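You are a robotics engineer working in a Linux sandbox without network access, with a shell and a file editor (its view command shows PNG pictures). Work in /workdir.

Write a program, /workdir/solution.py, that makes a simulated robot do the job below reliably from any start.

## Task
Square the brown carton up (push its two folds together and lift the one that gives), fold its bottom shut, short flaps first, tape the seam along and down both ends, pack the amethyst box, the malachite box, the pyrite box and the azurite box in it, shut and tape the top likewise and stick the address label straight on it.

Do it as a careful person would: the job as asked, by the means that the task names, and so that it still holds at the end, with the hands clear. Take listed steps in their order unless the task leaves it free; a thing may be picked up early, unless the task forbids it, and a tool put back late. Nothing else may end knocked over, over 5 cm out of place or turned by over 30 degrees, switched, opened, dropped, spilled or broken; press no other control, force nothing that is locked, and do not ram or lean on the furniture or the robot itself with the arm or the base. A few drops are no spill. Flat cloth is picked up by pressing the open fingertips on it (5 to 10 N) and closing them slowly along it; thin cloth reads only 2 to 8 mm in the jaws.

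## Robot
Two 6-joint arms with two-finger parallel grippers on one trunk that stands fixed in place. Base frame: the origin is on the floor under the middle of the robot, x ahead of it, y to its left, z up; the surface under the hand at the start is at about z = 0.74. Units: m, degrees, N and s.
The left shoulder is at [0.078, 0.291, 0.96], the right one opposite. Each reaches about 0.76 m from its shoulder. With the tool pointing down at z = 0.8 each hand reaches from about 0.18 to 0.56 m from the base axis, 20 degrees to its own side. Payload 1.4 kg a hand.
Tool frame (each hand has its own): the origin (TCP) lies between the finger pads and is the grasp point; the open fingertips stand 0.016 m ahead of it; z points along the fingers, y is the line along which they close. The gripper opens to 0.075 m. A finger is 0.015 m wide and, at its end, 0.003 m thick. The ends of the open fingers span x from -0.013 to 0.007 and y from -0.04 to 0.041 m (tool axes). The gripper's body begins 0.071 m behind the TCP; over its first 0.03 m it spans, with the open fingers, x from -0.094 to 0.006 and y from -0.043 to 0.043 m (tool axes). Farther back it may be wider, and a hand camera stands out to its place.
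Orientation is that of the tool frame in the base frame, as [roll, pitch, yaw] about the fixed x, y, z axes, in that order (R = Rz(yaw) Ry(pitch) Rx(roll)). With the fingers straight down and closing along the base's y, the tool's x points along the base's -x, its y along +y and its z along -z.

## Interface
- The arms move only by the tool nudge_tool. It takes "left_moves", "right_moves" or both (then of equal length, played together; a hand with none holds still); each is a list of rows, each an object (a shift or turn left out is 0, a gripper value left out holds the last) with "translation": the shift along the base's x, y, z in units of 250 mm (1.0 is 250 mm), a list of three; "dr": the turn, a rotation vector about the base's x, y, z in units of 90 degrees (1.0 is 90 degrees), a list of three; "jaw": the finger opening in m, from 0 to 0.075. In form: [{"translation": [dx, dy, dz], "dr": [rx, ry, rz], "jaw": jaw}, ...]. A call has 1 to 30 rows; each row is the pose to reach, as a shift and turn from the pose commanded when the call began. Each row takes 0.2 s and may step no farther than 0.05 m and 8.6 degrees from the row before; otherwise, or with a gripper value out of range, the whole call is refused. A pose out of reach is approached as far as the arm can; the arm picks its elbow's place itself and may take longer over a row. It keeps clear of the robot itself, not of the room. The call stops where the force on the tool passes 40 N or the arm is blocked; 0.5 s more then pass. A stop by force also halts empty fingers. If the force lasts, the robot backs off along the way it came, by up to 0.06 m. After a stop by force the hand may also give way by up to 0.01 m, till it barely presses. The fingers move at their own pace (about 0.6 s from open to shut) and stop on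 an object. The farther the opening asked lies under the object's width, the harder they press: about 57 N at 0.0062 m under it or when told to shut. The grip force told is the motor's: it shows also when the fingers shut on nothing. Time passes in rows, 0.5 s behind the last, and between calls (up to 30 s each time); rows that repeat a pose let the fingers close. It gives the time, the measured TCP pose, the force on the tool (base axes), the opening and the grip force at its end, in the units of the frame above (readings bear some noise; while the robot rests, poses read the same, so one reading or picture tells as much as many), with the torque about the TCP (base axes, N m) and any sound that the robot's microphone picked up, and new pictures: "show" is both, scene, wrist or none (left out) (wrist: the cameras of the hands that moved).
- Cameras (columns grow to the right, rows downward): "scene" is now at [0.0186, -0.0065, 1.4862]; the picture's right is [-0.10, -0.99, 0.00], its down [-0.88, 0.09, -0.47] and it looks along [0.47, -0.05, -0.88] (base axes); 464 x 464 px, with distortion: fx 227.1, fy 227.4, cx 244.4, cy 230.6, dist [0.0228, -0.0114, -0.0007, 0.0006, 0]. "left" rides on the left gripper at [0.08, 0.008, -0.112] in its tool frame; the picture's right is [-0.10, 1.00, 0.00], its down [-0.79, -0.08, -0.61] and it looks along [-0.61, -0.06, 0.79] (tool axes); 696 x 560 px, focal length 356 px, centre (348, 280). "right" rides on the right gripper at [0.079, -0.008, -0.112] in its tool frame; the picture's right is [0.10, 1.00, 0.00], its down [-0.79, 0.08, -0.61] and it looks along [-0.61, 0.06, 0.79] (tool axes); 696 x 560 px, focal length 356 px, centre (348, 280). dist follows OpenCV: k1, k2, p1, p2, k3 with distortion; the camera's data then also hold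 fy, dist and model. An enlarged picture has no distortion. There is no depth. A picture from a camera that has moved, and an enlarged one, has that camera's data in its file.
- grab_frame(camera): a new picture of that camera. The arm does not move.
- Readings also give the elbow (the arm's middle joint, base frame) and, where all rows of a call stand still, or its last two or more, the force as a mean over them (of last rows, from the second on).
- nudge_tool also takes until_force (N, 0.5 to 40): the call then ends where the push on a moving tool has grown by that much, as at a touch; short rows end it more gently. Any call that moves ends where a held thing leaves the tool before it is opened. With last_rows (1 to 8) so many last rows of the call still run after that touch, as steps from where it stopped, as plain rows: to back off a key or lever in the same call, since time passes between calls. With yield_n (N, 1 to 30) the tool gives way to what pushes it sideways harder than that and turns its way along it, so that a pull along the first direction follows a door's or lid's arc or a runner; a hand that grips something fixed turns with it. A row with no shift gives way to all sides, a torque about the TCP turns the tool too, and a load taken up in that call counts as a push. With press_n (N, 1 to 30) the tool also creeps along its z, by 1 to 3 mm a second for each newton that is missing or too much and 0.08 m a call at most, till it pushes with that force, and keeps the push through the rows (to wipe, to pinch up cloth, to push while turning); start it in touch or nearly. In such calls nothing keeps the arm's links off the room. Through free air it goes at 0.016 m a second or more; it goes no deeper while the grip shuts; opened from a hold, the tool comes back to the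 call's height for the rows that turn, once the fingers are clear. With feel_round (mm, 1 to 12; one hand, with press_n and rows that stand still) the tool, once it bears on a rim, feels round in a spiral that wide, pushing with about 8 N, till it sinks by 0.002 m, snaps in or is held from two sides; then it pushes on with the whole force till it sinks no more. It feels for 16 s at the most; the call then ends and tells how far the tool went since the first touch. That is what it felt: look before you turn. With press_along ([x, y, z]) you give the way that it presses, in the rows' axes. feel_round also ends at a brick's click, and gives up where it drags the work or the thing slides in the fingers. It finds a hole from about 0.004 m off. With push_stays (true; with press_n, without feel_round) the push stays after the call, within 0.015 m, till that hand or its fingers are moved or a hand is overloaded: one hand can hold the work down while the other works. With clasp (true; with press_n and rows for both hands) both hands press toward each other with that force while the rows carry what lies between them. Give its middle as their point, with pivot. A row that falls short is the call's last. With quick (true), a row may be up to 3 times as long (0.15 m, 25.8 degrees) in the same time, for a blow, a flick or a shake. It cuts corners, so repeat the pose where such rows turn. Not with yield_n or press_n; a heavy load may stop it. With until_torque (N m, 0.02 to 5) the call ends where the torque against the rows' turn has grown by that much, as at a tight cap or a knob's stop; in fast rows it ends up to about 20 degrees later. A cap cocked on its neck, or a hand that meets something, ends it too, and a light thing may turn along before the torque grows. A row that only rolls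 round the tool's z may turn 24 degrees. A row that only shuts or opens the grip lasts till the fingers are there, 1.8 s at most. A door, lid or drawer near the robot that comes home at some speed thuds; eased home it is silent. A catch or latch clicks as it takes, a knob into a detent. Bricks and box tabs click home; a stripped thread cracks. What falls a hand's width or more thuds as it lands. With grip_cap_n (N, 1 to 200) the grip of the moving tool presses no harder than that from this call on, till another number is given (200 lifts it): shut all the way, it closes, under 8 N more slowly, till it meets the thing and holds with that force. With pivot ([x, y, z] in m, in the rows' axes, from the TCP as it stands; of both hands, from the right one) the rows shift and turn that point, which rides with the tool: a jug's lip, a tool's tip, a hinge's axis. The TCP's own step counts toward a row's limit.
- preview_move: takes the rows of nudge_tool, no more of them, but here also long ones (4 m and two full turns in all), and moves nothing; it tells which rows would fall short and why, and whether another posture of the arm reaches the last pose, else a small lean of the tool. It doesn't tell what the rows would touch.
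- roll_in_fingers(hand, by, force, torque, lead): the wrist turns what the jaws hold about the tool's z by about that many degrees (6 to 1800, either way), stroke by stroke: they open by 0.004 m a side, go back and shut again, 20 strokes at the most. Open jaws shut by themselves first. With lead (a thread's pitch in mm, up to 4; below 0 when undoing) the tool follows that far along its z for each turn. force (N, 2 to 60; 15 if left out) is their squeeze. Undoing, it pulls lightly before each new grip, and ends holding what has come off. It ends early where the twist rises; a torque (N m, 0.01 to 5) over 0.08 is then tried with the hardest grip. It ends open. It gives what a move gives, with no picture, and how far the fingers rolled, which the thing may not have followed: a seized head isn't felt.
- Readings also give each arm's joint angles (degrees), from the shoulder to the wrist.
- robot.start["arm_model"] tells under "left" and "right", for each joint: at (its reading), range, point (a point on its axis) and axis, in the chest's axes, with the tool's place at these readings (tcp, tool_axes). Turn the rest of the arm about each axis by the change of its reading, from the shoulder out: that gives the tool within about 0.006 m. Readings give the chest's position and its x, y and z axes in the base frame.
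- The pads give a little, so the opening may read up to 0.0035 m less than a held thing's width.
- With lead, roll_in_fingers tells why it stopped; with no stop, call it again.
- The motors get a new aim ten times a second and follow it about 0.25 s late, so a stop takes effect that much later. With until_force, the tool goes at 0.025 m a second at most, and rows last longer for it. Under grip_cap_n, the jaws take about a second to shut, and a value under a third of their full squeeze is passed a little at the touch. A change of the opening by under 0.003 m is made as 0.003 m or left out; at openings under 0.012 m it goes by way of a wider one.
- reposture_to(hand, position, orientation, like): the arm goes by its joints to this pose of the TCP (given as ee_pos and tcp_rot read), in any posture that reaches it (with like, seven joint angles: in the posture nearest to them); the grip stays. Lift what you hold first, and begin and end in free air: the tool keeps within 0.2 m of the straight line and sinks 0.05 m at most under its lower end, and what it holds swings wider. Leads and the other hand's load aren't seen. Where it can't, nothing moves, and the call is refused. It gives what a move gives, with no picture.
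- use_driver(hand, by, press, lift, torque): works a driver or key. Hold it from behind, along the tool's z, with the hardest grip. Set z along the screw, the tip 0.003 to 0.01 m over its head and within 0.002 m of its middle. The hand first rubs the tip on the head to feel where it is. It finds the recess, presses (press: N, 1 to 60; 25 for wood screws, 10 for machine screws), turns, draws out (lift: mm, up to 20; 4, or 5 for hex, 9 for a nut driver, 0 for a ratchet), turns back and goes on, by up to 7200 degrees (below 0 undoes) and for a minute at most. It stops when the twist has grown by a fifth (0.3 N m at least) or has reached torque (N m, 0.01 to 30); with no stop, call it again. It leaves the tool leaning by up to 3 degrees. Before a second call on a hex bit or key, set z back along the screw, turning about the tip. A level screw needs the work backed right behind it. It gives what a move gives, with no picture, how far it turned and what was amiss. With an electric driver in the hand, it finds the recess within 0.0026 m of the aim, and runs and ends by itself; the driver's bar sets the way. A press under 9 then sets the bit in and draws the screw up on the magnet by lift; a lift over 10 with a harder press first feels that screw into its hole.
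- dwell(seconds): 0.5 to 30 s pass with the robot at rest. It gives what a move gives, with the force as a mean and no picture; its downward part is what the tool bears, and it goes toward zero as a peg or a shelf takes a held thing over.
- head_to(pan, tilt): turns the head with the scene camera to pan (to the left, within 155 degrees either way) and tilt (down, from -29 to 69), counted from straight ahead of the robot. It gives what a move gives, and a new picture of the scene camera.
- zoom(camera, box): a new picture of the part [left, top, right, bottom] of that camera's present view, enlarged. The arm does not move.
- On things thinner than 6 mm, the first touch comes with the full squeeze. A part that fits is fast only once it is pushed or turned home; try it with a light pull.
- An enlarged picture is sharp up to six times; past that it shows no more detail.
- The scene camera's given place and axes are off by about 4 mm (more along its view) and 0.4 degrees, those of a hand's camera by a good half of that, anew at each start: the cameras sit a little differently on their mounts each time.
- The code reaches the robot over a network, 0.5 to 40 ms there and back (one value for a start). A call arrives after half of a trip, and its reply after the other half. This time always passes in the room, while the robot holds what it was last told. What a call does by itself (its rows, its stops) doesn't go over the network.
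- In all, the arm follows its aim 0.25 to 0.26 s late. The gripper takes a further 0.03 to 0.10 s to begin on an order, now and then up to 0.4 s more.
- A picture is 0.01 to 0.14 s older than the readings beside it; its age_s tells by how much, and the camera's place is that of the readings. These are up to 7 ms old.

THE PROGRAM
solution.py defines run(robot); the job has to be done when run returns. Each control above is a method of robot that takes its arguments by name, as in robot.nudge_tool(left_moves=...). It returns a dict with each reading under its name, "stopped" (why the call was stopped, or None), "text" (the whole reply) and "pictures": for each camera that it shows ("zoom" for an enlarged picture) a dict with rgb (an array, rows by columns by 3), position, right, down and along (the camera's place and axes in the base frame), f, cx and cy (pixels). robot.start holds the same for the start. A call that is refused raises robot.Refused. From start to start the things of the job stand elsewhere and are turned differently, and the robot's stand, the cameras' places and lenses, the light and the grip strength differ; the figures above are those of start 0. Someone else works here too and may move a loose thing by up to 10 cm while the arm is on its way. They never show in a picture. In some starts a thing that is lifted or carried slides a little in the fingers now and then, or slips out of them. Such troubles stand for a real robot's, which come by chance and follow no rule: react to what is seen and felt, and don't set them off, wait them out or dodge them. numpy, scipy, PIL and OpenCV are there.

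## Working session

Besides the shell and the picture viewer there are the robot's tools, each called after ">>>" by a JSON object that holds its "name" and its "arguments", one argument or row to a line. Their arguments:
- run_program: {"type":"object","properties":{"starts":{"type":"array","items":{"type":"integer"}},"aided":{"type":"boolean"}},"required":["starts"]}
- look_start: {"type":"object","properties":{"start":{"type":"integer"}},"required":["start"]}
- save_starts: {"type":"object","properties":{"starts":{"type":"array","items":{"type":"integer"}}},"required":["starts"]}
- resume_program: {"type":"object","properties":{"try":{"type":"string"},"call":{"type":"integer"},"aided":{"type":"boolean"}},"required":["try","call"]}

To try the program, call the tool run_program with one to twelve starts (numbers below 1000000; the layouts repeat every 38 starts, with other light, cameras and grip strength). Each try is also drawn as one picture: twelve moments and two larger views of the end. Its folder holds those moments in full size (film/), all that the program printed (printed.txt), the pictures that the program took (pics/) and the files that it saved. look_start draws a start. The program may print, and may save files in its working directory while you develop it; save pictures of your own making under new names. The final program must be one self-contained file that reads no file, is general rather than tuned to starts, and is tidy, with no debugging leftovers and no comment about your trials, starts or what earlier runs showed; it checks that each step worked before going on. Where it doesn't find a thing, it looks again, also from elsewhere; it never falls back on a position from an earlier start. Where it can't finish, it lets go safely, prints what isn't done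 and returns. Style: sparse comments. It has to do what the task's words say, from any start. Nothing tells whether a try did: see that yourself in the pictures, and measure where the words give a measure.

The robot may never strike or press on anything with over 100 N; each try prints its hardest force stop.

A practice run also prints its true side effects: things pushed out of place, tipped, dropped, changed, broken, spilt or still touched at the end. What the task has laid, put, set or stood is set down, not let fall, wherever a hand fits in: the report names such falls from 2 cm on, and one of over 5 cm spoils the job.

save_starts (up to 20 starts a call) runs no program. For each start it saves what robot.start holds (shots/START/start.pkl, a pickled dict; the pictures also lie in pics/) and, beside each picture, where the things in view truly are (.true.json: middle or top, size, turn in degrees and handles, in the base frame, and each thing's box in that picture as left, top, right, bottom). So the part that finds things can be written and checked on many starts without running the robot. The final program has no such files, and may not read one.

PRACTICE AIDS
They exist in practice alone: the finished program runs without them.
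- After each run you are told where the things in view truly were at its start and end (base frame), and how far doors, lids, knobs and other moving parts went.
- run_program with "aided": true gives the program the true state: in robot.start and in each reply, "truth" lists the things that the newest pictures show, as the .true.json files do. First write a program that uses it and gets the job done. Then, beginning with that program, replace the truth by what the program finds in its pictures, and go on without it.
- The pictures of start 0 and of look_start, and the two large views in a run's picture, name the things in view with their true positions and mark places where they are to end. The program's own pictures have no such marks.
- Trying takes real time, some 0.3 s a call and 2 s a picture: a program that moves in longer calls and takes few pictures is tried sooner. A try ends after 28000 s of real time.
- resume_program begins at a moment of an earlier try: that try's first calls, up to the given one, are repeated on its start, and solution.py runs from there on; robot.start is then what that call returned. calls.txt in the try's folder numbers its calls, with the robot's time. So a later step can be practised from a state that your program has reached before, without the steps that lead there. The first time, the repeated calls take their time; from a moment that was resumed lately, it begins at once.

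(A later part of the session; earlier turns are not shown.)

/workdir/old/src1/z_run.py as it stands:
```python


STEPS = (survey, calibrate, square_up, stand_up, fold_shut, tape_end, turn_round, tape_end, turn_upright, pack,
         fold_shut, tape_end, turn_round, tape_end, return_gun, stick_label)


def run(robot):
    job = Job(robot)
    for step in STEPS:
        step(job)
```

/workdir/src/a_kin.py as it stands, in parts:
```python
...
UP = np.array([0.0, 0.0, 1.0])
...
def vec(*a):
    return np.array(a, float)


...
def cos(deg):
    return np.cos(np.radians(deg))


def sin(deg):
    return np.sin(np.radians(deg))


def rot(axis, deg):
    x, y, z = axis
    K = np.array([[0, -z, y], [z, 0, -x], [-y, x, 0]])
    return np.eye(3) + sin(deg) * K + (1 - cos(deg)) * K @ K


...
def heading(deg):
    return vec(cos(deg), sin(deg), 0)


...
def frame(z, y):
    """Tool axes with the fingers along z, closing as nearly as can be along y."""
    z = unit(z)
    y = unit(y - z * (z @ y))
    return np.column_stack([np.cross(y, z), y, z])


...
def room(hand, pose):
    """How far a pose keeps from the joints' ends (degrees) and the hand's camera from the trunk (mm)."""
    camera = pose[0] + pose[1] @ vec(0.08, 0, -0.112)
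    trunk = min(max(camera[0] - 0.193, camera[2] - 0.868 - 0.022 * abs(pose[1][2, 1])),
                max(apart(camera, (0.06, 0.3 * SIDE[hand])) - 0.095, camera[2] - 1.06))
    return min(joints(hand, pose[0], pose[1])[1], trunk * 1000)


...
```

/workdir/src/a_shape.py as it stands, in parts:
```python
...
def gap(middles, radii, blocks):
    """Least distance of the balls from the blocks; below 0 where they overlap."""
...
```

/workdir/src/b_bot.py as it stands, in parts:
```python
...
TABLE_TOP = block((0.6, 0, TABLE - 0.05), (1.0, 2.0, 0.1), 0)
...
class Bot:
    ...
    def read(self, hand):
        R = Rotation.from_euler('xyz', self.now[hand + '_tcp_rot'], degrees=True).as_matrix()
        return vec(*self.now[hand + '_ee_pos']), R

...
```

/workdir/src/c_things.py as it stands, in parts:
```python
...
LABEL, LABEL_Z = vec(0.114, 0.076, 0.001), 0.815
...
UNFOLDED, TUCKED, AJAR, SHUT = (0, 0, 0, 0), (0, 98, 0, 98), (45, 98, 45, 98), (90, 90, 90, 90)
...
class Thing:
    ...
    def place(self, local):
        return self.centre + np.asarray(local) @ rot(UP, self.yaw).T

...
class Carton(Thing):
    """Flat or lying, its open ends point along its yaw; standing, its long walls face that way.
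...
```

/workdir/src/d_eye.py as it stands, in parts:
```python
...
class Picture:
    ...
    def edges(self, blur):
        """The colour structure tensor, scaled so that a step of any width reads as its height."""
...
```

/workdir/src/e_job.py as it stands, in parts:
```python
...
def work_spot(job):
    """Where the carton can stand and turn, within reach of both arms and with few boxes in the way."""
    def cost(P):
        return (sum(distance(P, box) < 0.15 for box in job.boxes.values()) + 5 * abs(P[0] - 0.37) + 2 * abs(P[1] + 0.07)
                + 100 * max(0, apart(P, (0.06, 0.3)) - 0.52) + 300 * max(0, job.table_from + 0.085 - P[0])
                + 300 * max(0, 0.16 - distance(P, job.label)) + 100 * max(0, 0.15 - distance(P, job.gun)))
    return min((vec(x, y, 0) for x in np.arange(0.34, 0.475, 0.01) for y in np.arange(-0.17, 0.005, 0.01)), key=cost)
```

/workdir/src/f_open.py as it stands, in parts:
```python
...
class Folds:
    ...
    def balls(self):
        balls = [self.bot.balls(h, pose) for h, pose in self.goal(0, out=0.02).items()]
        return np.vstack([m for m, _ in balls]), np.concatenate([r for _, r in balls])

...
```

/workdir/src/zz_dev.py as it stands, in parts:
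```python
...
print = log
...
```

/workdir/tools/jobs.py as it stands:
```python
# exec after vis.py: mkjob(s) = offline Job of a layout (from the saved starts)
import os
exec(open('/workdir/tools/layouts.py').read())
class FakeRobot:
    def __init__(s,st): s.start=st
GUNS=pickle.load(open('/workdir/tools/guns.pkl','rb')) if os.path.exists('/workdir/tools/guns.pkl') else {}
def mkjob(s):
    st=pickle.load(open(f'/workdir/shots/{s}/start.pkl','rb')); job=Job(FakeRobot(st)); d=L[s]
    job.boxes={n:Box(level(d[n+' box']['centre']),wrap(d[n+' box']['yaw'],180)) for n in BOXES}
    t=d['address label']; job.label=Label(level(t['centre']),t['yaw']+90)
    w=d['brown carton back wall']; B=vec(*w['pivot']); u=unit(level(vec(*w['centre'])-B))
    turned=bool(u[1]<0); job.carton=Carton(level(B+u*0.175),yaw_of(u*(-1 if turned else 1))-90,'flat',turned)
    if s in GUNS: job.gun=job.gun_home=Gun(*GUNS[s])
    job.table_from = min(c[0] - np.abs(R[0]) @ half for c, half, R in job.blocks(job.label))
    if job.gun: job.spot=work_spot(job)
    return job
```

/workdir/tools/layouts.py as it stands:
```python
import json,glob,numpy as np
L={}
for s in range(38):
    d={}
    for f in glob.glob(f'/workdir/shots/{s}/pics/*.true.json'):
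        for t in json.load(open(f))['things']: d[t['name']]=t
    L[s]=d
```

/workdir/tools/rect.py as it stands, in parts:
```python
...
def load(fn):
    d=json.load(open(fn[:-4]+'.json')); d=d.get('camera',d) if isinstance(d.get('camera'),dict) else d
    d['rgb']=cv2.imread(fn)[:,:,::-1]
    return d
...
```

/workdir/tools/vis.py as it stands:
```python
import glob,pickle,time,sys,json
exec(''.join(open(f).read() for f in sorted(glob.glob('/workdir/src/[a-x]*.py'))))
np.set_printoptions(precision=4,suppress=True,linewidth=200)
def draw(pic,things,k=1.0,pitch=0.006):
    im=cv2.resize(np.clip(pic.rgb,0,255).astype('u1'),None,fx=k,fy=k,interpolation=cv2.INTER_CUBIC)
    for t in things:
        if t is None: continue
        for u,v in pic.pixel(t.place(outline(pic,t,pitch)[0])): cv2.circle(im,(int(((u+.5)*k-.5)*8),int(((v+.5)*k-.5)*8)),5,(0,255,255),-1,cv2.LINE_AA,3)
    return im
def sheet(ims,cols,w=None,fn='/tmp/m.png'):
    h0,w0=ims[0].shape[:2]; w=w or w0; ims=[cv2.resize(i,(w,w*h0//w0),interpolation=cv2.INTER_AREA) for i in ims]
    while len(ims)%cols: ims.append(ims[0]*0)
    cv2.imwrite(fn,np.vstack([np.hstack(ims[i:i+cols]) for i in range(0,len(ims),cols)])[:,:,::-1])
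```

```bash
cd /workdir && export OMP_NUM_THREADS=1 OPENBLAS_NUM_THREADS=1; (timeout 560 python3 tools/dry.py $(seq 0 2 37) > /tmp/d0.txt 2>&1 &) ; timeout 560 python3 tools/dry.py $(seq 1 2 37) > /tmp/d1.txt 2>&1; sleep 5; cat /tmp/d0.txt /tmp/d1.txt | cut -c1-130 | head -150
```

```text
0 edge 0.2 spot [ 0.35 -0.13] 23s 
     reach left travel<travel<take_label<stick_label (-32, [58, 36, 110, 8, 146, 150]) 
     reach left take_label<stick_label (-52, [69, 29, 104, 38, 150, 170]) 
     reach left grip<take_label<stick_label (-22, [51, 43, 109, -6, 143, 140]) 
     reach left travel<travel<lay_label<stick_label (-48, [68, 28, 104, 38, 146, 166])
2 edge 0.35 spot [ 0.43 -0.06] 23s
4 edge 0.25 spot [ 0.37 -0.07] 22s
6 edge 0.2 spot [ 0.37 -0.11] 25s 
     reach left push_open<square_up (-5, [24, 23, 143, -8, 63, 41]) 
     reach left take_label<stick_label (-2, [39, -7, 177, -47, 113, 104])
8 edge 0.3 spot [ 0.39 -0.07] 26s
10 edge 0.3 spot [ 0.4  -0.08] 15s
12 edge 0.25 spot [ 0.37 -0.1 ] 24s 
     reach left let_go<straighten<pack (-5, [45, 17, 140, -12, 93, 70]) 
     reach left take_by_ends<straighten<fold_short_flaps (-5, [45, 18, 139, -11, 94, 70]) 
     reach left travel<travel<take_label<stick_label (-1, [39, 23, 140, -33, 130, 119]) 
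     reach left take_label<stick_label (-14, [52, 2, 144, -7, 139, 132]) 
     reach left travel<travel<lay_label<stick_label (-10, [51, 3, 142, -6, 135, 128])
14 edge 0.3 spot [ 0.4  -0.08] 26s 
     reach left travel<travel<take_label<stick_label (-2, [32, 36, 116, -21, 131, 120]) 
     reach left take_label<stick_label (-11, [41, 19, 123, -5, 137, 129]) 
     reach left travel<travel<lay_label<stick_label (-7, [40, 20, 122, -4, 133, 125])
16 edge 0.2 spot [ 0.37 -0.08] 27s 
     reach left travel<travel<take_label<stick_label (-5, [40, 18, 149, -33, 134, 123]) 
     reach left take_label<stick_label (-23, [55, -4, 149, 2, 143, 141]) 
     reach left travel<travel<lay_label<stick_label (-19, [54, -3, 147, 2, 139, 137])
18 edge 0.25 spot [ 0.37 -0.07] 25s 
     reach left let_go<straighten<pack (-5, [41, 15, 144, -13, 91, 67]) 
     reach left take_by_ends<straighten<fold_short_flaps (-5, [41, 14, 145, -13, 91, 66])
20 edge 0.25 spot [ 0.37 -0.09] 26s 
     reach left travel<travel<take_label<stick_label (-8, [51, 8, 163, -35, 136, 126]) 
     reach left take_label<stick_label (-36, [72, -17, 157, 19, 147, 154]) 
     reach left grip<take_label<stick_label (1, [41, 25, 158, -53, 128, 117]) 
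     reach left travel<travel<lay_label<stick_label (-32, [70, -15, 154, 18, 143, 150])
22 edge 0.3 spot [ 0.38 -0.1 ] 28s 
     reach left let_go<straighten<pack (-5, [45, 17, 140, -12, 94, 70]) 
     reach left take_by_ends<straighten<fold_short_flaps (-5, [46, 18, 139, -11, 94, 70])
24 edge 0.2 spot [ 0.37 -0.11] 17s 
     reach left travel<travel<take_label<stick_label (-26, [52, 27, 128, -5, 145, 144]) 
     reach left take_label<stick_label (-48, [65, 17, 122, 29, 149, 166]) 
     reach left grip<take_label<stick_label (-16, [44, 35, 125, -19, 140, 134]) 
     reach left travel<travel<lay_label<stick_label (-44, [64, 17, 121, 29, 146, 162])
26 edge 0.25 spot [ 0.37 -0.07] 29s
28 edge 0.25 spot [ 0.37 -0.07] 19s 
     reach left let_go<straighten<pack (-5, [40, 14, 145, -13, 91, 66]) 
     reach left take_by_ends<straighten<fold_short_flaps (-5, [40, 13, 146, -14, 90, 65])
30 edge 0.2 spot [ 0.36 -0.11] 34s 
     reach left travel<travel<take_label<stick_label (-2, [50, 2, 173, -43, 131, 120]) 
     reach left take_label<stick_label (-34, [76, -33, 165, 24, 147, 152]) 
     reach left travel<travel<lay_label<stick_label (-30, [74, -30, 162, 24, 143, 148])
32 edge 0.3 spot [ 0.38 -0.07] 33s 
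     reach left let_go<straighten<pack (-5, [39, 13, 146, -14, 90, 65]) 
     reach left take_by_ends<straighten<fold_short_flaps (-2, [39, 14, 145, -13, 90, 65])
34 edge 0.35 spot [ 0.43 -0.06] 31s 
     reach left raise_up<stand_up (-12, [28, 64, 14, 79, 50, -53]) 
     reach left travel<travel<hover<fold_short_flaps (-3, [23, 56, 20, 82, 52, -51])
36 edge 0.25 spot [ 0.37 -0.07] 18s
1 edge 0.25 spot [ 0.37 -0.07] 23s
3 edge 0.25 spot [ 0.37 -0.11] 25s 
     reach left take_label<stick_label (0, [46, 15, 132, -17, 129, 118])
5 edge 0.25 spot [ 0.37 -0.11] 24s 
     reach left let_go<straighten<pack (-5, [46, 18, 139, -11, 94, 71]) 
     reach left take_by_ends<straighten<fold_short_flaps (-5, [46, 18, 138, -11, 94, 71]) 
     reach left travel<travel<take_label<stick_label (-7, [41, 28, 129, -23, 134, 125]) 
     reach left take_label<stick_label (-19, [52, 11, 132, 0, 142, 137]) 
     reach left grip<take_label<stick_label (-1, [35, 39, 122, -30, 130, 119]) 
     reach left travel<travel<lay_label<stick_label (-16, [51, 12, 131, 1, 138, 134])
7 edge 0.25 spot [ 0.34 -0.14] 26s 
     reach left take_label<stick_label (-4, [47, 6, 143, -16, 132, 122]) 
     reach left travel<travel<lay_label<stick_label (-1, [47, 6, 141, -15, 128, 119])
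9 edge 0.2 spot [ 0.35 -0.13] 18s 
     reach left travel<travel<take_label<stick_label (-20, [54, 31, 122, -8, 142, 138]) 
     reach left take_label<stick_label (-38, [65, 19, 120, 21, 148, 156]) 
     reach left grip<take_label<stick_label (-12, [47, 39, 118, -19, 138, 130]) 
     reach left travel<travel<lay_label<stick_label (-34, [64, 19, 119, 20, 144, 152])
11 edge 0.2 spot [ 0.37 -0.12] 27s 
     reach left take_label<stick_label (-11, [58, -6, 153, -9, 137, 129]) 
     reach left travel<travel<lay_label<stick_label (-7, [57, -4, 150, -8, 133, 125])
13 edge 0.2 spot [ 0.37 -0.11] 27s 
     reach left let_go<straighten<pack (-5, [45, 17, 140, -12, 93, 70]) 
     reach left take_by_ends<straighten<fold_short_flaps (-5, [45, 18, 139, -11, 94, 70]) 
     reach left travel<travel<take_label<stick_label (-3, [45, 23, 141, -32, 131, 121]) 
     reach left take_label<stick_label (-16, [58, 2, 144, -5, 140, 134]) 
     reach left travel<travel<lay_label<stick_label (-12, [56, 3, 142, -4, 136, 130])
15 edge 0.25 spot [ 0.35 -0.13] 27s 
     reach left take_label<stick_label (-1, [48, 0, 149, -18, 130, 119])
17 edge 0.2 spot [ 0.37 -0.07] 26s 
     reach left travel<travel<take_label<stick_label (-8, [18, 2, 183, -64, 106, 99]) 
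     reach left take_label<stick_label (-14, [26, -27, 189, -40, 112, 103])
19 edge 0.2 spot [ 0.37 -0.1 ] 25s 
     reach left let_go<straighten<pack (-5, [45, 18, 139, -11, 94, 70]) 
     reach left take_by_ends<straighten<fold_short_flaps (-5, [45, 18, 139, -11, 94, 70])
21 edge 0.3 spot [ 0.39 -0.12] TROUBLE pack the boxes the amethyst box cannot be reached
21 edge 0.3 spot [ 0.39 -0.12] 24s
23 edge 0.2 spot [ 0.37 -0.07] 18s 
     reach left travel<travel<take_box<pack (-3, [-29, -11, 136, 51, 90, 3]) 
     reach left take_label<stick_label (-6, [38, -17, 181, -38, 120, 109])
25 edge 0.2 spot [ 0.37 -0.07] 29s 
     reach left let_go<straighten<fold_long_flaps (-3, [36, 15, 143, -12, 83, 54]) 
     reach left take_by_ends<straighten<tape_end (-2, [37, 15, 142, -12, 83, 55])
27 edge 0.25 spot [ 0.37 -0.07] 28s
29 edge 0.2 spot [ 0.35 -0.13] 35s 
     reach left travel<travel<take_label<stick_label (-29, [56, 32, 118, 2, 146, 147]) 
     reach left take_label<stick_label (-50, [68, 24, 112, 34, 149, 168]) 
     reach left grip<take_label<stick_label (-19, [49, 40, 116, -11, 142, 137]) 
     reach left travel<travel<lay_label<stick_label (-46, [67, 24, 111, 33, 146, 164])
31 edge 0.25 spot [ 0.37 -0.07] 33s
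33 edge 0.3 spot [ 0.39 -0.07] 31s
35 edge 0.25 spot [ 0.37 -0.07] 19s 
     reach left let_go<straighten<pack (-5, [39, 13, 146, -14, 90, 65]) 
     reach left take_by_ends<straighten<fold_short_flaps (-5, [39, 13, 146, -14, 90, 65])
37 edge 0.25 spot [ 0.37 -0.07] 31s 
     reach left let_go<straighten<pack (-5, [41, 14, 144, -13, 91, 67]) 
     reach left take_by_ends<straighten<fold_short_flaps (-5, [41, 15, 143, -13, 91, 67])
```

```bash
cd /workdir && cat > /tmp/a.py <<'E'
exec(open('/workdir/tools/vis.py').read()); exec(open('/workdir/tools/jobs.py').read())
EDGE=pickle.load(open('/workdir/tools/edges.pkl','rb'))
def pose(bot,P,yaw,slant,roll,jaw=None):
    return bot.pose('left', P, frame(heading(yaw) * cos(slant) - UP * sin(slant), -UP)@rot(UP,roll), jaw, vec(-0.003, 0, 0.016))
for s in range(38):
    job=mkjob(s); job.table_from=EDGE[s]; job.spot=work_spot(job); bot=job.bot; lab=job.label
    blocks=Carton(job.spot,0,'upright',flaps=SHUT).blocks()+[TABLE_TOP]; out=[]
    for slant in (30,22,15,8,38):
      for d in (0,-10,-20,10):
        for roll in (0,-10):
          for turn,up in ((0,0),(-25,10),(-45,10),(-25,25)):
            path=[(-0.035,0.03,0,0.03),(-0.025,0.005,0,0.03),(0.016,0,0,0.03),(-0.02,0.01,0,0),(-0.05,0.02,0.3,0),(-0.08,0.045,0.7,0),(-0.09,0.09,1,0)]
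            ps=[pose(bot,lab.place((i-LABEL[0]/2,0,LABEL_Z+u)),lab.yaw+d+turn*t,slant+up*t,roll,j) for i,u,t,j in path]
            r=min(room('left',p) for p in ps); g=1000*min(gap(*bot.balls('left',p),blocks) for p in ps) if r>0 else -99
            out.append((min(r,g-12,6)-abs(slant-26)/10-abs(d)/4-abs(roll)/5-abs(turn)/40,round(r),round(g),slant,d,roll,turn,up))
    print(s,np.round(lab.centre[:2],2),round(lab.yaw),max(out)[1:])
E
python3 /tmp/a.py
```

```text
0 [ 0.53 -0.01] 16 (5, -5, 22, -20, 0, -45, 10)
1 [0.57 0.17] 1 (15, 46, 30, 0, 0, 0, 0)
2 [0.67 0.23] -18 (39, 57, 30, 0, 0, 0, 0)
3 [0.61 0.03] 0 (7, 19, 30, 0, 0, -25, 25)
4 [0.56 0.22] 0 (10, 57, 30, 0, 0, 0, 0)
5 [0.58 0.09] 13 (11, 20, 30, -20, 0, 0, 0)
6 [0.47 0.1 ] -12 (9, 38, 30, 0, 0, -25, 25)
7 [0.58 0.08] 4 (5, 18, 30, 0, 0, -25, 25)
8 [0.65 0.14] -8 (25, 39, 30, 0, 0, 0, 0)
9 [0.52 0.02] 12 (6, 11, 30, -20, 0, -25, 10)
10 [0.65 0.2 ] -14 (34, 57, 30, 0, 0, 0, 0)
11 [0.51 0.07] 0 (8, 26, 30, -10, 0, 0, 0)
12 [0.55 0.11] 9 (10, 21, 30, -10, 0, -25, 25)
13 [0.53 0.07] 5 (7, 31, 38, -10, 0, -25, 25)
14 [0.64 0.12] 17 (8, 21, 30, -10, 0, -25, 25)
15 [0.56 0.07] 0 (13, 20, 30, -10, 0, 0, 0)
16 [0.52 0.14] 13 (7, 24, 30, -10, 0, -25, 25)
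17 [0.44 0.22] 0 (1, 59, 38, 10, 0, -25, 25)
18 [0.56 0.12] 0 (6, 31, 38, 0, 0, 0, 0)
19 [0.52 0.12] -28 (13, 57, 30, 0, 0, 0, 0)
20 [0.44 0.12] 5 (6, 33, 30, -10, 0, -25, 25)
21 [0.63 0.1 ] -38 (46, 57, 30, 0, 0, 0, 0)
22 [0.6  0.16] -29 (34, 57, 30, 0, 0, 0, 0)
23 [0.47 0.16] -3 (9, 49, 38, 0, 0, -25, 25)
24 [0.52 0.07] 18 (3, 16, 30, -20, 0, -25, 25)
25 [0.51 0.17] 0 (12, 40, 30, 0, 0, -25, 25)
26 [0.61 0.16] 8 (6, 23, 30, 0, 0, 0, 0)
27 [0.56 0.17] 0 (14, 40, 30, 0, 0, 0, 0)
28 [0.57 0.26] -21 (26, 57, 30, 0, 0, 0, 0)
29 [0.52 0.03] 16 (2, 13, 30, -20, 0, -25, 10)
30 [0.41 0.12] -1 (4, 59, 38, -10, 0, -25, 25)
31 [0.56 0.17] 3 (11, 34, 30, 0, 0, 0, 0)
32 [0.61 0.12] 0 (10, 31, 38, 0, 0, 0, 0)
33 [0.61 0.17] 0 (19, 31, 22, 0, 0, 0, 0)
34 [ 0.66 -0.  ] -6 (26, -8, 38, -20, 0, 0, 0)
35 [0.56 0.25] -11 (15, 57, 30, 0, 0, 0, 0)
36 [0.6  0.16] -11 (22, 56, 30, 0, 0, 0, 0)
37 [0.56 0.23] -21 (22, 57, 30, 0, 0, 0, 0)
```

```bash
cd /workdir && wc -l src/*.py && ls tools && cat src/z_run.py && cat src/j_label.py
```

```text
   153 src/a_kin.py
    41 src/a_shape.py
   164 src/b_bot.py
   145 src/c_things.py
   337 src/d_eye.py
   180 src/e_job.py
   349 src/f_open.py
   110 src/g_flaps.py
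   210 src/h_boxes.py
   219 src/i_tape.py
    88 src/j_label.py
    84 src/z_run.py
    98 src/zz_dev.py
  2178 total
build.py
ck.py
data.py
dry.py
ed.py
edges.pkl
guns.pkl
jobs.py
kin.py
last.sh
layouts.py
logs.sh
mont.py
mv.sh
rect.py
show.py
show.sh
vis.py


# --------------------------------------------------------------------- run

def try_to(action, *arguments):
    try:
        action(*arguments)
    except Trouble as trouble:
        print(trouble)


def draw_back(job, hand):
    """Takes the push off a hand and brings it clear of the work; it keeps a load."""
    bot = job.bot
    has_gun = hand == 'right' and job.gun_grip is not None
    p, R = bot.read(hand)
    p = p + UP * (0.035 if has_gun else 0.005)
    bot.go({hand: (p, R, None)}, step=0.01)
    if not bot.load[hand] and 0.001 < bot.width(hand) < 0.02 and (hand, job.label_state) != ('left', 'held'):
        bot.grip(hand, 0.03)
    for way in (UP * 0.06,) if has_gun else (R[:, 2] * -0.05, UP * 0.04):
        if p[2] < 1.0 and room(hand, (p + way, R)) > 2:
            p = p + way
            bot.go({hand: (p, R, None)}, step=0.012)


def let_go_safely(job):
    """Sets down what the hands still hold, and parks them."""
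    bot = job.bot
    for hand in HANDS:
        if bot.width(hand) < 0.012:
            bot.load[hand] = ()
    if not bot.load['right']:
        job.gun_grip = None
    for hand in HANDS:
        try_to(draw_back, job, hand)
    for hand in HANDS:
        if hand == 'right' and job.gun_grip is not None:
            try_to(put_gun, job, gun_stand(job))
        elif bot.load[hand]:
            try_to(put_box, job, *job.held_box)
    try_to(job.park)
    try_to(bot.settle, *(hand for hand in HANDS if not bot.load[hand]))


def recover(job):
    let_go_safely(job)
    if job.spot is not None:
        if job.carton.stance != 'flat' or job.others:
            job.recognise()
        job.look_round()


SHUTTING = (('fold the short flaps', fold_short_flaps), ('fold the long flaps', fold_long_flaps), ('tape one end', tape_end),
            ('turn the carton round', turn_round), ('tape the other end', tape_end))
STEPS = (('find the things', survey), ('find the fingertips', calibrate), ('square the carton up', square_up),
         ('stand it bottom up', stand_up), *((f'{what} (bottom)', step) for what, step in SHUTTING),
         ('turn it upright', turn_upright), ('pack the boxes', pack), *((f'{what} (top)', step) for what, step in SHUTTING),
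         ('stick the label on', stick_label), ('put the tape gun back', return_gun))


def carry_out(job, what, step):
    for job.attempt in range(5):
        try:
            if job.attempt:
                recover(job)
            step(job)
            return True
        except Trouble as trouble:
            print(f'{what}: {trouble}')
    return False


def run(robot):
    job = Job(robot)
    for done, (what, step) in enumerate(STEPS):
        if not carry_out(job, what, step):
            let_go_safely(job)
            if job.gun is not None and job.gun_home is not None and step is not return_gun:
                try_to(return_gun, job)
                let_go_safely(job)
            print('Not done: ' + '; '.join(what for what, _ in STEPS[done:]))
            return
    print('All done.')


# ------------------------------------------------------------------- label

def pinching(bot, P, yaw, jaw=None):
    """The left hand slanting down to P with one finger over the other."""
    return {'left': bot.pose('left', P, frame(heading(yaw) * cos(30) - UP * sin(30), -UP), jaw, vec(-0.003, 0, 0.016))}


def on_label(job, right=0.0, up=0.0):
    """A point over the label's place, which the picture guide shows between the seam and the front wall."""
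    return job.carton.at(right, 0.02 * job.label_side, up + 0.002)


def take_label(job):
    bot = job.bot

    def at(label, inward, up=0.0, jaw=None):
        return pinching(bot, label.place((inward - LABEL[0] / 2, 0, LABEL_Z + up)), label.yaw, jaw)
    job.park()
    for _ in range(3):
        job.label = job.find('label', find_label, job.label, 0.35)
        job.travel(at(job.label, -0.035, 0.03, 0.03))
        bot.go(at(job.label, -0.025, 0.005))
        bot.settle('left')
        seen, score = fit(job.look_from('left'), job.label, 0.018, 10, 0.014)
        print('   label', round(score, 2), mm(seen.centre - job.label.centre), round(seen.yaw - job.label.yaw))
        if score > 0.5:
            break
        job.park()
    else:
        raise Trouble('the label does not stay put')
    bot.go(at(seen, -0.012))
    bot.settle('left')
    bot.go(at(seen, 0.016), step=0.008)
    bot.grip('left', 0, rows=6, grip_cap_n=200)
    job.label_state = 'held'
    bot.go(*[at(seen, inward, up) for inward, up in ((0, 0.005), (-0.02, 0.01), (-0.05, 0.02), (-0.09, 0.045), (-0.11, 0.09))], step=0.01)


def lay_label(job):
    """Lays it along the seam; the right hand presses it on before the left lets go."""
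    bot, twist = job.bot, 0.0

    def lay(right, up, jaw=None):
        return pinching(bot, on_label(job, right - 0.043, up), job.carton.yaw - 90 - twist, jaw)
    job.travel(lay(0.02, 0.09), pace=0.025)
    bot.settle('left')
    job.see_carton()
    job.travel(lay(0.02, 0.085))
    bot.settle('left')
    yaw = held_label_yaw(job.look(job.carton.at(0, 0, 0.05), 0.3), bot.point('left'), job.carton.yaw - 90)
    if yaw is None:
        job.label_state = 'on its feeder'
        raise Trouble('the label is not in the fingers')
    twist = yaw - job.carton.yaw + 90
    print('   twist', round(twist, 1))
    bot.go(*[lay(right, up) for right, up in ((0.022, 0.07), (0.012, 0.05), (0.004, 0.03), (0, 0.012), (0, 0.006))], step=0.008)
    job.label_state = 'laid'
    press_label(job, 0.035)
    bot.go(lay(0, 0.008, 0.01), hold=3)
    bot.go(lay(-0.04, 0.012), step=0.006)
    bot.go(lay(-0.08, 0.06))


def press_label(job, right):
    def tip(up, force=0.0):
        return {'right': job.bot.pose('right', on_label(job, right, up), down(job.carton.yaw, 10, 25), 0, force=-UP * force)}
    job.bot.go({'right': job.bot.shifted('right', UP * 0.05)})
    job.travel(tip(0.035))
    job.bot.go(tip(0.004), tip(0, 5), step=0.012)


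def stick_label(job):
    if job.label_state == 'on its feeder':
        straighten(job)
        take_label(job)
    if job.label_state == 'held':
        lay_label(job)
    job.park('left')
    for right in (0, -0.04):
        press_label(job, right)
    job.bot.go({'right': job.bot.shifted('right', UP * 0.07)})
    job.park()
    label = find_label([job.see_carton()], job.carton.hinge + 0.003)
    print('   stuck', label and (mm(label.centre - job.carton.centre), round(label.yaw - job.carton.yaw)))
    if label is None or apart(label.centre, on_label(job)) > 0.035 or abs(wrap(label.yaw - job.carton.yaw + 90, 180)) > 10:
        raise Trouble('the label is not straight on the carton')
```

```bash
cd /workdir && cat src/a_kin.py src/a_shape.py src/b_bot.py
```

```text
"""Erects a carton, tapes its bottom, packs four boxes, tapes its top and labels it."""
import itertools
import re
from dataclasses import dataclass, replace

import cv2
import numpy as np
from scipy.spatial.transform import Rotation

TABLE = 0.74
UP = np.array([0.0, 0.0, 1.0])
EX = np.array([1.0, 0.0, 0.0])
EY = np.array([0.0, 1.0, 0.0])


# ---------------------------------------------------------------- geometry

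def vec(*a):
    return np.array(a, float)


def unit(v):
    v = np.asarray(v, float)
    return v / np.linalg.norm(v)


def cos(deg):
    return np.cos(np.radians(deg))


def sin(deg):
    return np.sin(np.radians(deg))


def rot(axis, deg):
    x, y, z = axis
    K = np.array([[0, -z, y], [z, 0, -x], [-y, x, 0]])
    return np.eye(3) + sin(deg) * K + (1 - cos(deg)) * K @ K


def rotvec(R):
    return Rotation.from_matrix(R).as_rotvec()


def from_rotvec(v):
    return Rotation.from_rotvec(v).as_matrix()


def angle_of(R):
    return np.degrees(np.linalg.norm(rotvec(R)))


def wrap(deg, period=360.0):
    return (deg + period / 2) % period - period / 2


def heading(deg):
    return vec(cos(deg), sin(deg), 0)


def level(p, z=0.0):
    return vec(p[0], p[1], z)


def apart(p, q):
    return np.hypot(p[0] - q[0], p[1] - q[1])


def yaw_of(v):
    return np.degrees(np.arctan2(v[1], v[0]))


def frame(z, y):
    """Tool axes with the fingers along z, closing as nearly as can be along y."""
    z = unit(z)
    y = unit(y - z * (z @ y))
    return np.column_stack([np.cross(y, z), y, z])


def down(yaw=0.0, lean=0.0, side=0.0):
    """Fingers down, turned by yaw; lean swings the tips ahead, side swings them to the left."""
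    return rot(UP, yaw) @ rot(EX, side) @ rot(EY, -lean) @ np.diag([-1.0, 1.0, -1.0])


# -------------------------------------------------------------- kinematics

UPPER, FORE, FORE_BEND, WRIST, TOOL_Z, TOOL_X = 0.264, 0.2522, 13.76, 0.0741, 0.1662, 0.044
LIMITS = np.array([[-148, 173], [-88, 118], [2, 175], [-88, 88], [2, 178], [-118, 118]], float)
SIDE = {'left': 1.0, 'right': -1.0}


def links(hand, q):
    """Shoulder, elbow, wrist, wrist centre, TCP and tool axes at six joint angles."""
    s = SIDE[hand]
    A = rot(UP, -s * q[0])
    shoulder = vec(0.06, 0.3 * s, 0.96) + A @ vec(0.02, 0, 0)
    elbow = shoulder + A @ rot(EY, q[1]) @ UP * UPPER
    wrist = elbow + A @ rot(EY, q[1] + q[2] - FORE_BEND) @ UP * FORE
    B = A @ rot(EY, q[1] + q[2] + q[3])
    centre = wrist + B @ UP * WRIST
    R = B @ rot(EX, -s * (q[4] - 90)) @ rot(UP, -s * q[5])
    return shoulder, elbow, wrist, centre, centre + R @ vec(TOOL_X, 0, TOOL_Z), R


def joints(hand, p, R):
    """Joint angles for a tool pose and how many degrees they keep from their ends (below 0: out of reach)."""
    s = SIDE[hand]
    w = p - R @ vec(TOOL_X, 0, TOOL_Z) - vec(0.06, 0.3 * s, 0.96)
    az = np.arctan2(w[1], w[0])
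    c, n = np.cos(az), np.sin(az)
    M = np.array([[c, n, 0], [-n, c, 0], [0, 0, 1]]) @ R
    pitch = np.arctan2(M[0, 2], M[2, 2])
    if pitch < -np.pi / 2:
        pitch += 2 * np.pi
    swing = np.arcsin(np.clip(M[1, 2], -1, 1))
    roll = np.arctan2(M[1, 0], M[1, 1])
    r = np.hypot(w[0], w[1]) - 0.02 - WRIST * np.sin(pitch)
    h = w[2] - WRIST * np.cos(pitch)
    d = np.hypot(r, h)
    bend = np.arccos(np.clip((d * d - UPPER ** 2 - FORE ** 2) / (2 * UPPER * FORE), -1, 1))
    q1 = np.degrees(np.arctan2(r, h) - np.arctan2(FORE * np.sin(bend), UPPER + FORE * np.cos(bend)))
    q2 = np.degrees(bend) + FORE_BEND
    q = vec(-s * np.degrees(az), q1, q2, np.degrees(pitch) - q1 - q2, 90 + s * np.degrees(swing), -s * np.degrees(roll))
    return q, min((q - LIMITS[:, 0]).min(), (LIMITS[:, 1] - q).min(), (UPPER + FORE - 0.004 - d) * 1000)


def room(hand, pose):
    """How far a pose keeps from the joints' ends (degrees) and the hand's camera from the trunk (mm)."""
    camera = pose[0] + pose[1] @ vec(0.08, 0, -0.112)
    trunk = min(max(camera[0] - 0.193, camera[2] - 0.868 - 0.022 * abs(pose[1][2, 1])),
                max(apart(camera, (0.06, 0.3 * SIDE[hand])) - 0.095, camera[2] - 1.06))
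    return min(joints(hand, pose[0], pose[1])[1], trunk * 1000)


def jacobian(hand, q):
    """Shift and turn of the tool for each radian of each joint."""
    p, R = links(hand, q)[4:]
    cols = []
    for k in range(6):
        p1, R1 = links(hand, q + 0.01 * np.eye(6)[k])[4:]
        cols.append(np.r_[p1 - p, rotvec(R1 @ R.T)] / np.radians(0.01))
    return np.array(cols).T


STIFFNESS = vec(80, 80, 80, 10, 10, 10)


def loaded(hand, p, R, force, torque=None):
    """The aim at which the soft joints hold the pose while the tool gives this force (at the fingertips if no torque)."""
    q = joints(hand, p, R)[0]
    if torque is None:
        torque = np.cross(R @ vec(0, 0, 0.012), force)
    return links(hand, q + np.degrees(jacobian(hand, q).T @ np.r_[force, torque] / STIFFNESS))[4:]


# --------------------------------------------------------------- clearance

def hand_balls(opening):
    """Balls (x, y, z, radius) in tool axes that fill the gripper and its camera."""
    balls = [(0.08, 0, -0.112, 0.022), (0.045, 0, -0.122, 0.01), (0.01, 0, -0.135, 0.01),
             (-0.044, 0, -0.105, 0.032), (-0.044, 0, -0.14, 0.032), (-0.044, 0, -0.17, 0.034),
             (-0.08, 0, -0.092, 0.016)]
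    for s in (-1, 1):
        y = opening / 2
        balls += [(-0.003, s * (y + 0.002), 0.01, 0.006), (-0.006, s * (y + 0.004), -0.006, 0.009),
                  (-0.006, s * (y + 0.009), -0.028, 0.011), (-0.024, s * (y + 0.009), -0.032, 0.011),
                  (-0.008, s * (y + 0.022), -0.053, 0.014), (-0.034, s * (y + 0.02), -0.056, 0.015),
                  (-0.06, s * (y + 0.02), -0.064, 0.014),
                  (-0.008, s * 0.034, -0.08, 0.013), (-0.044, s * 0.034, -0.08, 0.013), (-0.08, s * 0.034, -0.08, 0.013)]
    return np.array(balls)


def arm_balls(hand, p, R, opening, load=()):
    """Middles and radii of balls that fill the hand with its load, the wrist and the forearm."""
    _, elbow, wrist, centre = links(hand, joints(hand, p, R)[0])[:4]
    across = unit(np.cross(UP, centre - vec(0.06, 0.3 * SIDE[hand], 0)))
    front = np.cross(unit(centre - wrist), across)
    balls = np.vstack([hand_balls(opening), *load])
    more = [centre + front * 0.055, wrist + front * 0.04] + [wrist + (elbow - wrist) * t for t in np.linspace(0, 1, 7)]
    return np.vstack([p + balls[:, :3] @ R.T, more]), np.r_[balls[:, 3], [0.043] * len(more)]


def block(centre, size, yaw):
    return np.asarray(centre, float), np.asarray(size, float) / 2, rot(UP, yaw)


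def gap(middles, radii, blocks):
    """Least distance of the balls from the blocks; below 0 where they overlap."""
    least = np.inf
    for centre, half, R in blocks:
        d = np.abs((middles - centre) @ R) - half
        d = np.linalg.norm(np.maximum(d, 0), axis=1) + np.minimum(d.max(axis=1), 0)
        least = min(least, (d - radii).min())
    return least


# ------------------------------------------------------------------ motion

HANDS = ('left', 'right')
TIP = vec(-0.003, 0, 0.014)
PARK = vec(-60, -15, 125, 62, 90, -30)
TABLE_TOP = block((0.6, 0, TABLE - 0.05), (1.0, 2.0, 0.1), 0)


class Trouble(Exception):
    pass


def blend(a, b, t):
    return a[0] + (b[0] - a[0]) * t, from_rotvec(rotvec(b[1] @ a[1].T) * t) @ a[1]


def raised(pose, height):
    return (pose[0] + UP * height, *pose[1:])


def joint_path(hand, a, b, count):
    qa, qb = joints(hand, a[0], a[1])[0], joints(hand, b[0], b[1])[0]
    return [links(hand, qa + (qb - qa) * (i + 1) / count)[4:] for i in range(count)]


class Bot:
    """Absolute moves on top of nudge_tool.

    A pose is (position, axes, opening or None) as the arm reads it; a goal is a pose for each hand that moves.
    Places are given as the head's camera sees them; offset leads from those to each arm's readings.
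    """

    def __init__(self, robot):
        self.robot = robot
        self.now = dict(robot.start)
        self.aim = {h: self.read(h) for h in HANDS}
        self.offset = {h: np.zeros(3) for h in HANDS}
        self.load = {h: () for h in HANDS}

    def note(self, reply):
        self.now.update(reply)
        return reply

    def read(self, hand):
        R = Rotation.from_euler('xyz', self.now[hand + '_tcp_rot'], degrees=True).as_matrix()
        return vec(*self.now[hand + '_ee_pos']), R

    def width(self, hand):
        return self.now[hand + '_width']

    def point(self, hand, at=TIP):
        p, R = self.read(hand)
        return p + R @ at - self.offset[hand]

    def pose(self, hand, P, R, jaw=None, at=TIP, force=None, torque=None):
        """The aim that puts the tool's point `at` on P, pushing with this force."""
        p = P + self.offset[hand] - R @ at
        return (p, R, jaw) if force is None else (*loaded(hand, p, R, force, torque), jaw)

    def shifted(self, hand, by, jaw=None):
        return self.aim[hand][0] + by, self.aim[hand][1], jaw

    def balls(self, hand, pose):
        opening = pose[2] if len(pose) > 2 and pose[2] is not None else self.width(hand)
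        return arm_balls(hand, pose[0] - self.offset[hand], pose[1], opening, self.load[hand])

    def play(self, paths, **options):
        """Runs equally long lists of poses, one row for each."""
        moves = {}
        for h, path in paths.items():
            p0, R0 = self.aim[h]
            moves[h + '_moves'] = [
                {'translation': ((p - p0) / 0.25).tolist(), 'dr': (rotvec(R @ R0.T) / (np.pi / 2)).tolist(),
                 **({} if jaw is None else {'jaw': float(jaw)})} for p, R, jaw in path[:30]]
        try:
            reply = self.note(self.robot.nudge_tool(**moves, **options))
        except self.robot.Refused as refusal:
            raise Trouble(f'a move was refused: {refusal}')
        why = reply['stopped']
        done = int(re.search(r'row (\d+)|$', why)[1] or 1) if why else 30
        self.aim.update({h: path[:done][-1][:2] for h, path in paths.items()})
        if why:
            goal, self.aim = {h: (*self.aim[h], None) for h in HANDS}, {h: self.read(h) for h in HANDS}
            # Card that springs from the fingers ends a call as a dropped load does.
            if 'left the tool' not in why or any(self.load[h] and h + ' hand' in why for h in HANDS):
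                raise Trouble(f'a move ended early: {why}')
            self.go({**goal, **{h: path[:done][-1] for h, path in paths.items()}})
        elif any('out of reach' in key for key in reply):
            raise Trouble('a move fell short')
        if done < len(next(iter(paths.values()))):
            self.play({h: path[done:] for h, path in paths.items()}, **options)

    def go(self, *goals, step=0.025, turn=6.0, hold=0, **options):
        """Straight lines through the goals."""
        paths = {h: [] for goal in goals for h in goal}
        last = {h: (*self.aim[h], None) for h in paths}
        for goal in goals:
            goal = {**last, **goal}
            n = max(max(np.linalg.norm(g[0] - last[h][0]) / step, angle_of(g[1] @ last[h][1].T) / turn) for h, g in goal.items())
            n = max(1, int(np.ceil(n - 1e-6)))
            for h, g in goal.items():
                paths[h] += [(*blend(last[h], g, (i + 1) / n), g[2]) for i in range(n)]
            last = goal
        self.play({h: path + path[-1:] * hold for h, path in paths.items()}, **options)

    def grip(self, hand, opening, rows=4, **options):
        self.play({hand: [(*self.aim[hand], opening)] * rows}, **options)
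        return self.width(hand)

    def wait(self, seconds):
        self.note(self.robot.dwell(seconds=seconds))

    def settle(self, *hands):
        """In free air: takes up what the hands rest off their aims."""
        goal = {h: (*self.aim[h], None) for h in hands if np.linalg.norm(self.read(h)[0] - self.aim[h][0]) > 0.0025
                or angle_of(self.read(h)[1] @ self.aim[h][1].T) > 1.5}
        for h in goal:
            self.aim[h] = self.read(h)
        if goal:
            self.go(goal)

    def route(self, hand, goal, blocks):
        """Waypoints to a pose that keep the arm clear of the blocks."""
        start = (*self.aim[hand], None)
        wide = max(self.width(hand), goal[2] or 0)

        def clear(pose):
            return gap(*self.balls(hand, (pose[0], pose[1], wide)), blocks)

        def lifted(pose, height):
            shoulder = vec(0.06, 0.3 * SIDE[hand], pose[0][2])
            for inward in (0, 0.03, 0.06, 0.1):
                higher = (pose[0] + UP * height + unit(shoulder - pose[0]) * inward, pose[1], None)
                if room(hand, higher) > 3:
                    return [higher]
            return []

        need, best = min(0.025, clear(start), clear(goal)) - 0.003, None
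        for a, b in ((0, 0), (0.05, 0), (0, 0.05), (0.05, 0.05), (0.1, 0.05), (0.05, 0.1), (0.1, 0.1), (0.16, 0.16), (0.22, 0.22)):
            way = (lifted(start, a) if a else []) + (lifted(goal, b) if b else []) + [goal]
            least = min(clear(p) for u, v in zip([start] + way, way) for p in joint_path(hand, u, v, 10))
            if least >= need:
                return way
            if best is None or least > best[0]:
                best = least, way
        return best[1]

    def travel(self, goal, blocks, pace=0.04):
        """Goes to a goal by the joints, which never leaves the arms' reach."""
        paths = {}
        for h, pose in goal.items():
            last, paths[h] = self.aim[h], []
            for way in self.route(h, pose, blocks + [TABLE_TOP]):
                for count in range(1, 100):
                    leg = joint_path(h, last, way, count)
                    if all(np.linalg.norm(u[0] - v[0]) < pace and angle_of(u[1] @ v[1].T) < pace * 205
                           for u, v in zip([last] + leg, leg)):
                        break
                paths[h] += [(*p, way[2]) for p in leg]
                last = way
        count = max(map(len, paths.values()))
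        self.play({h: path + path[-1:] * (count - len(path)) for h, path in paths.items()})
```

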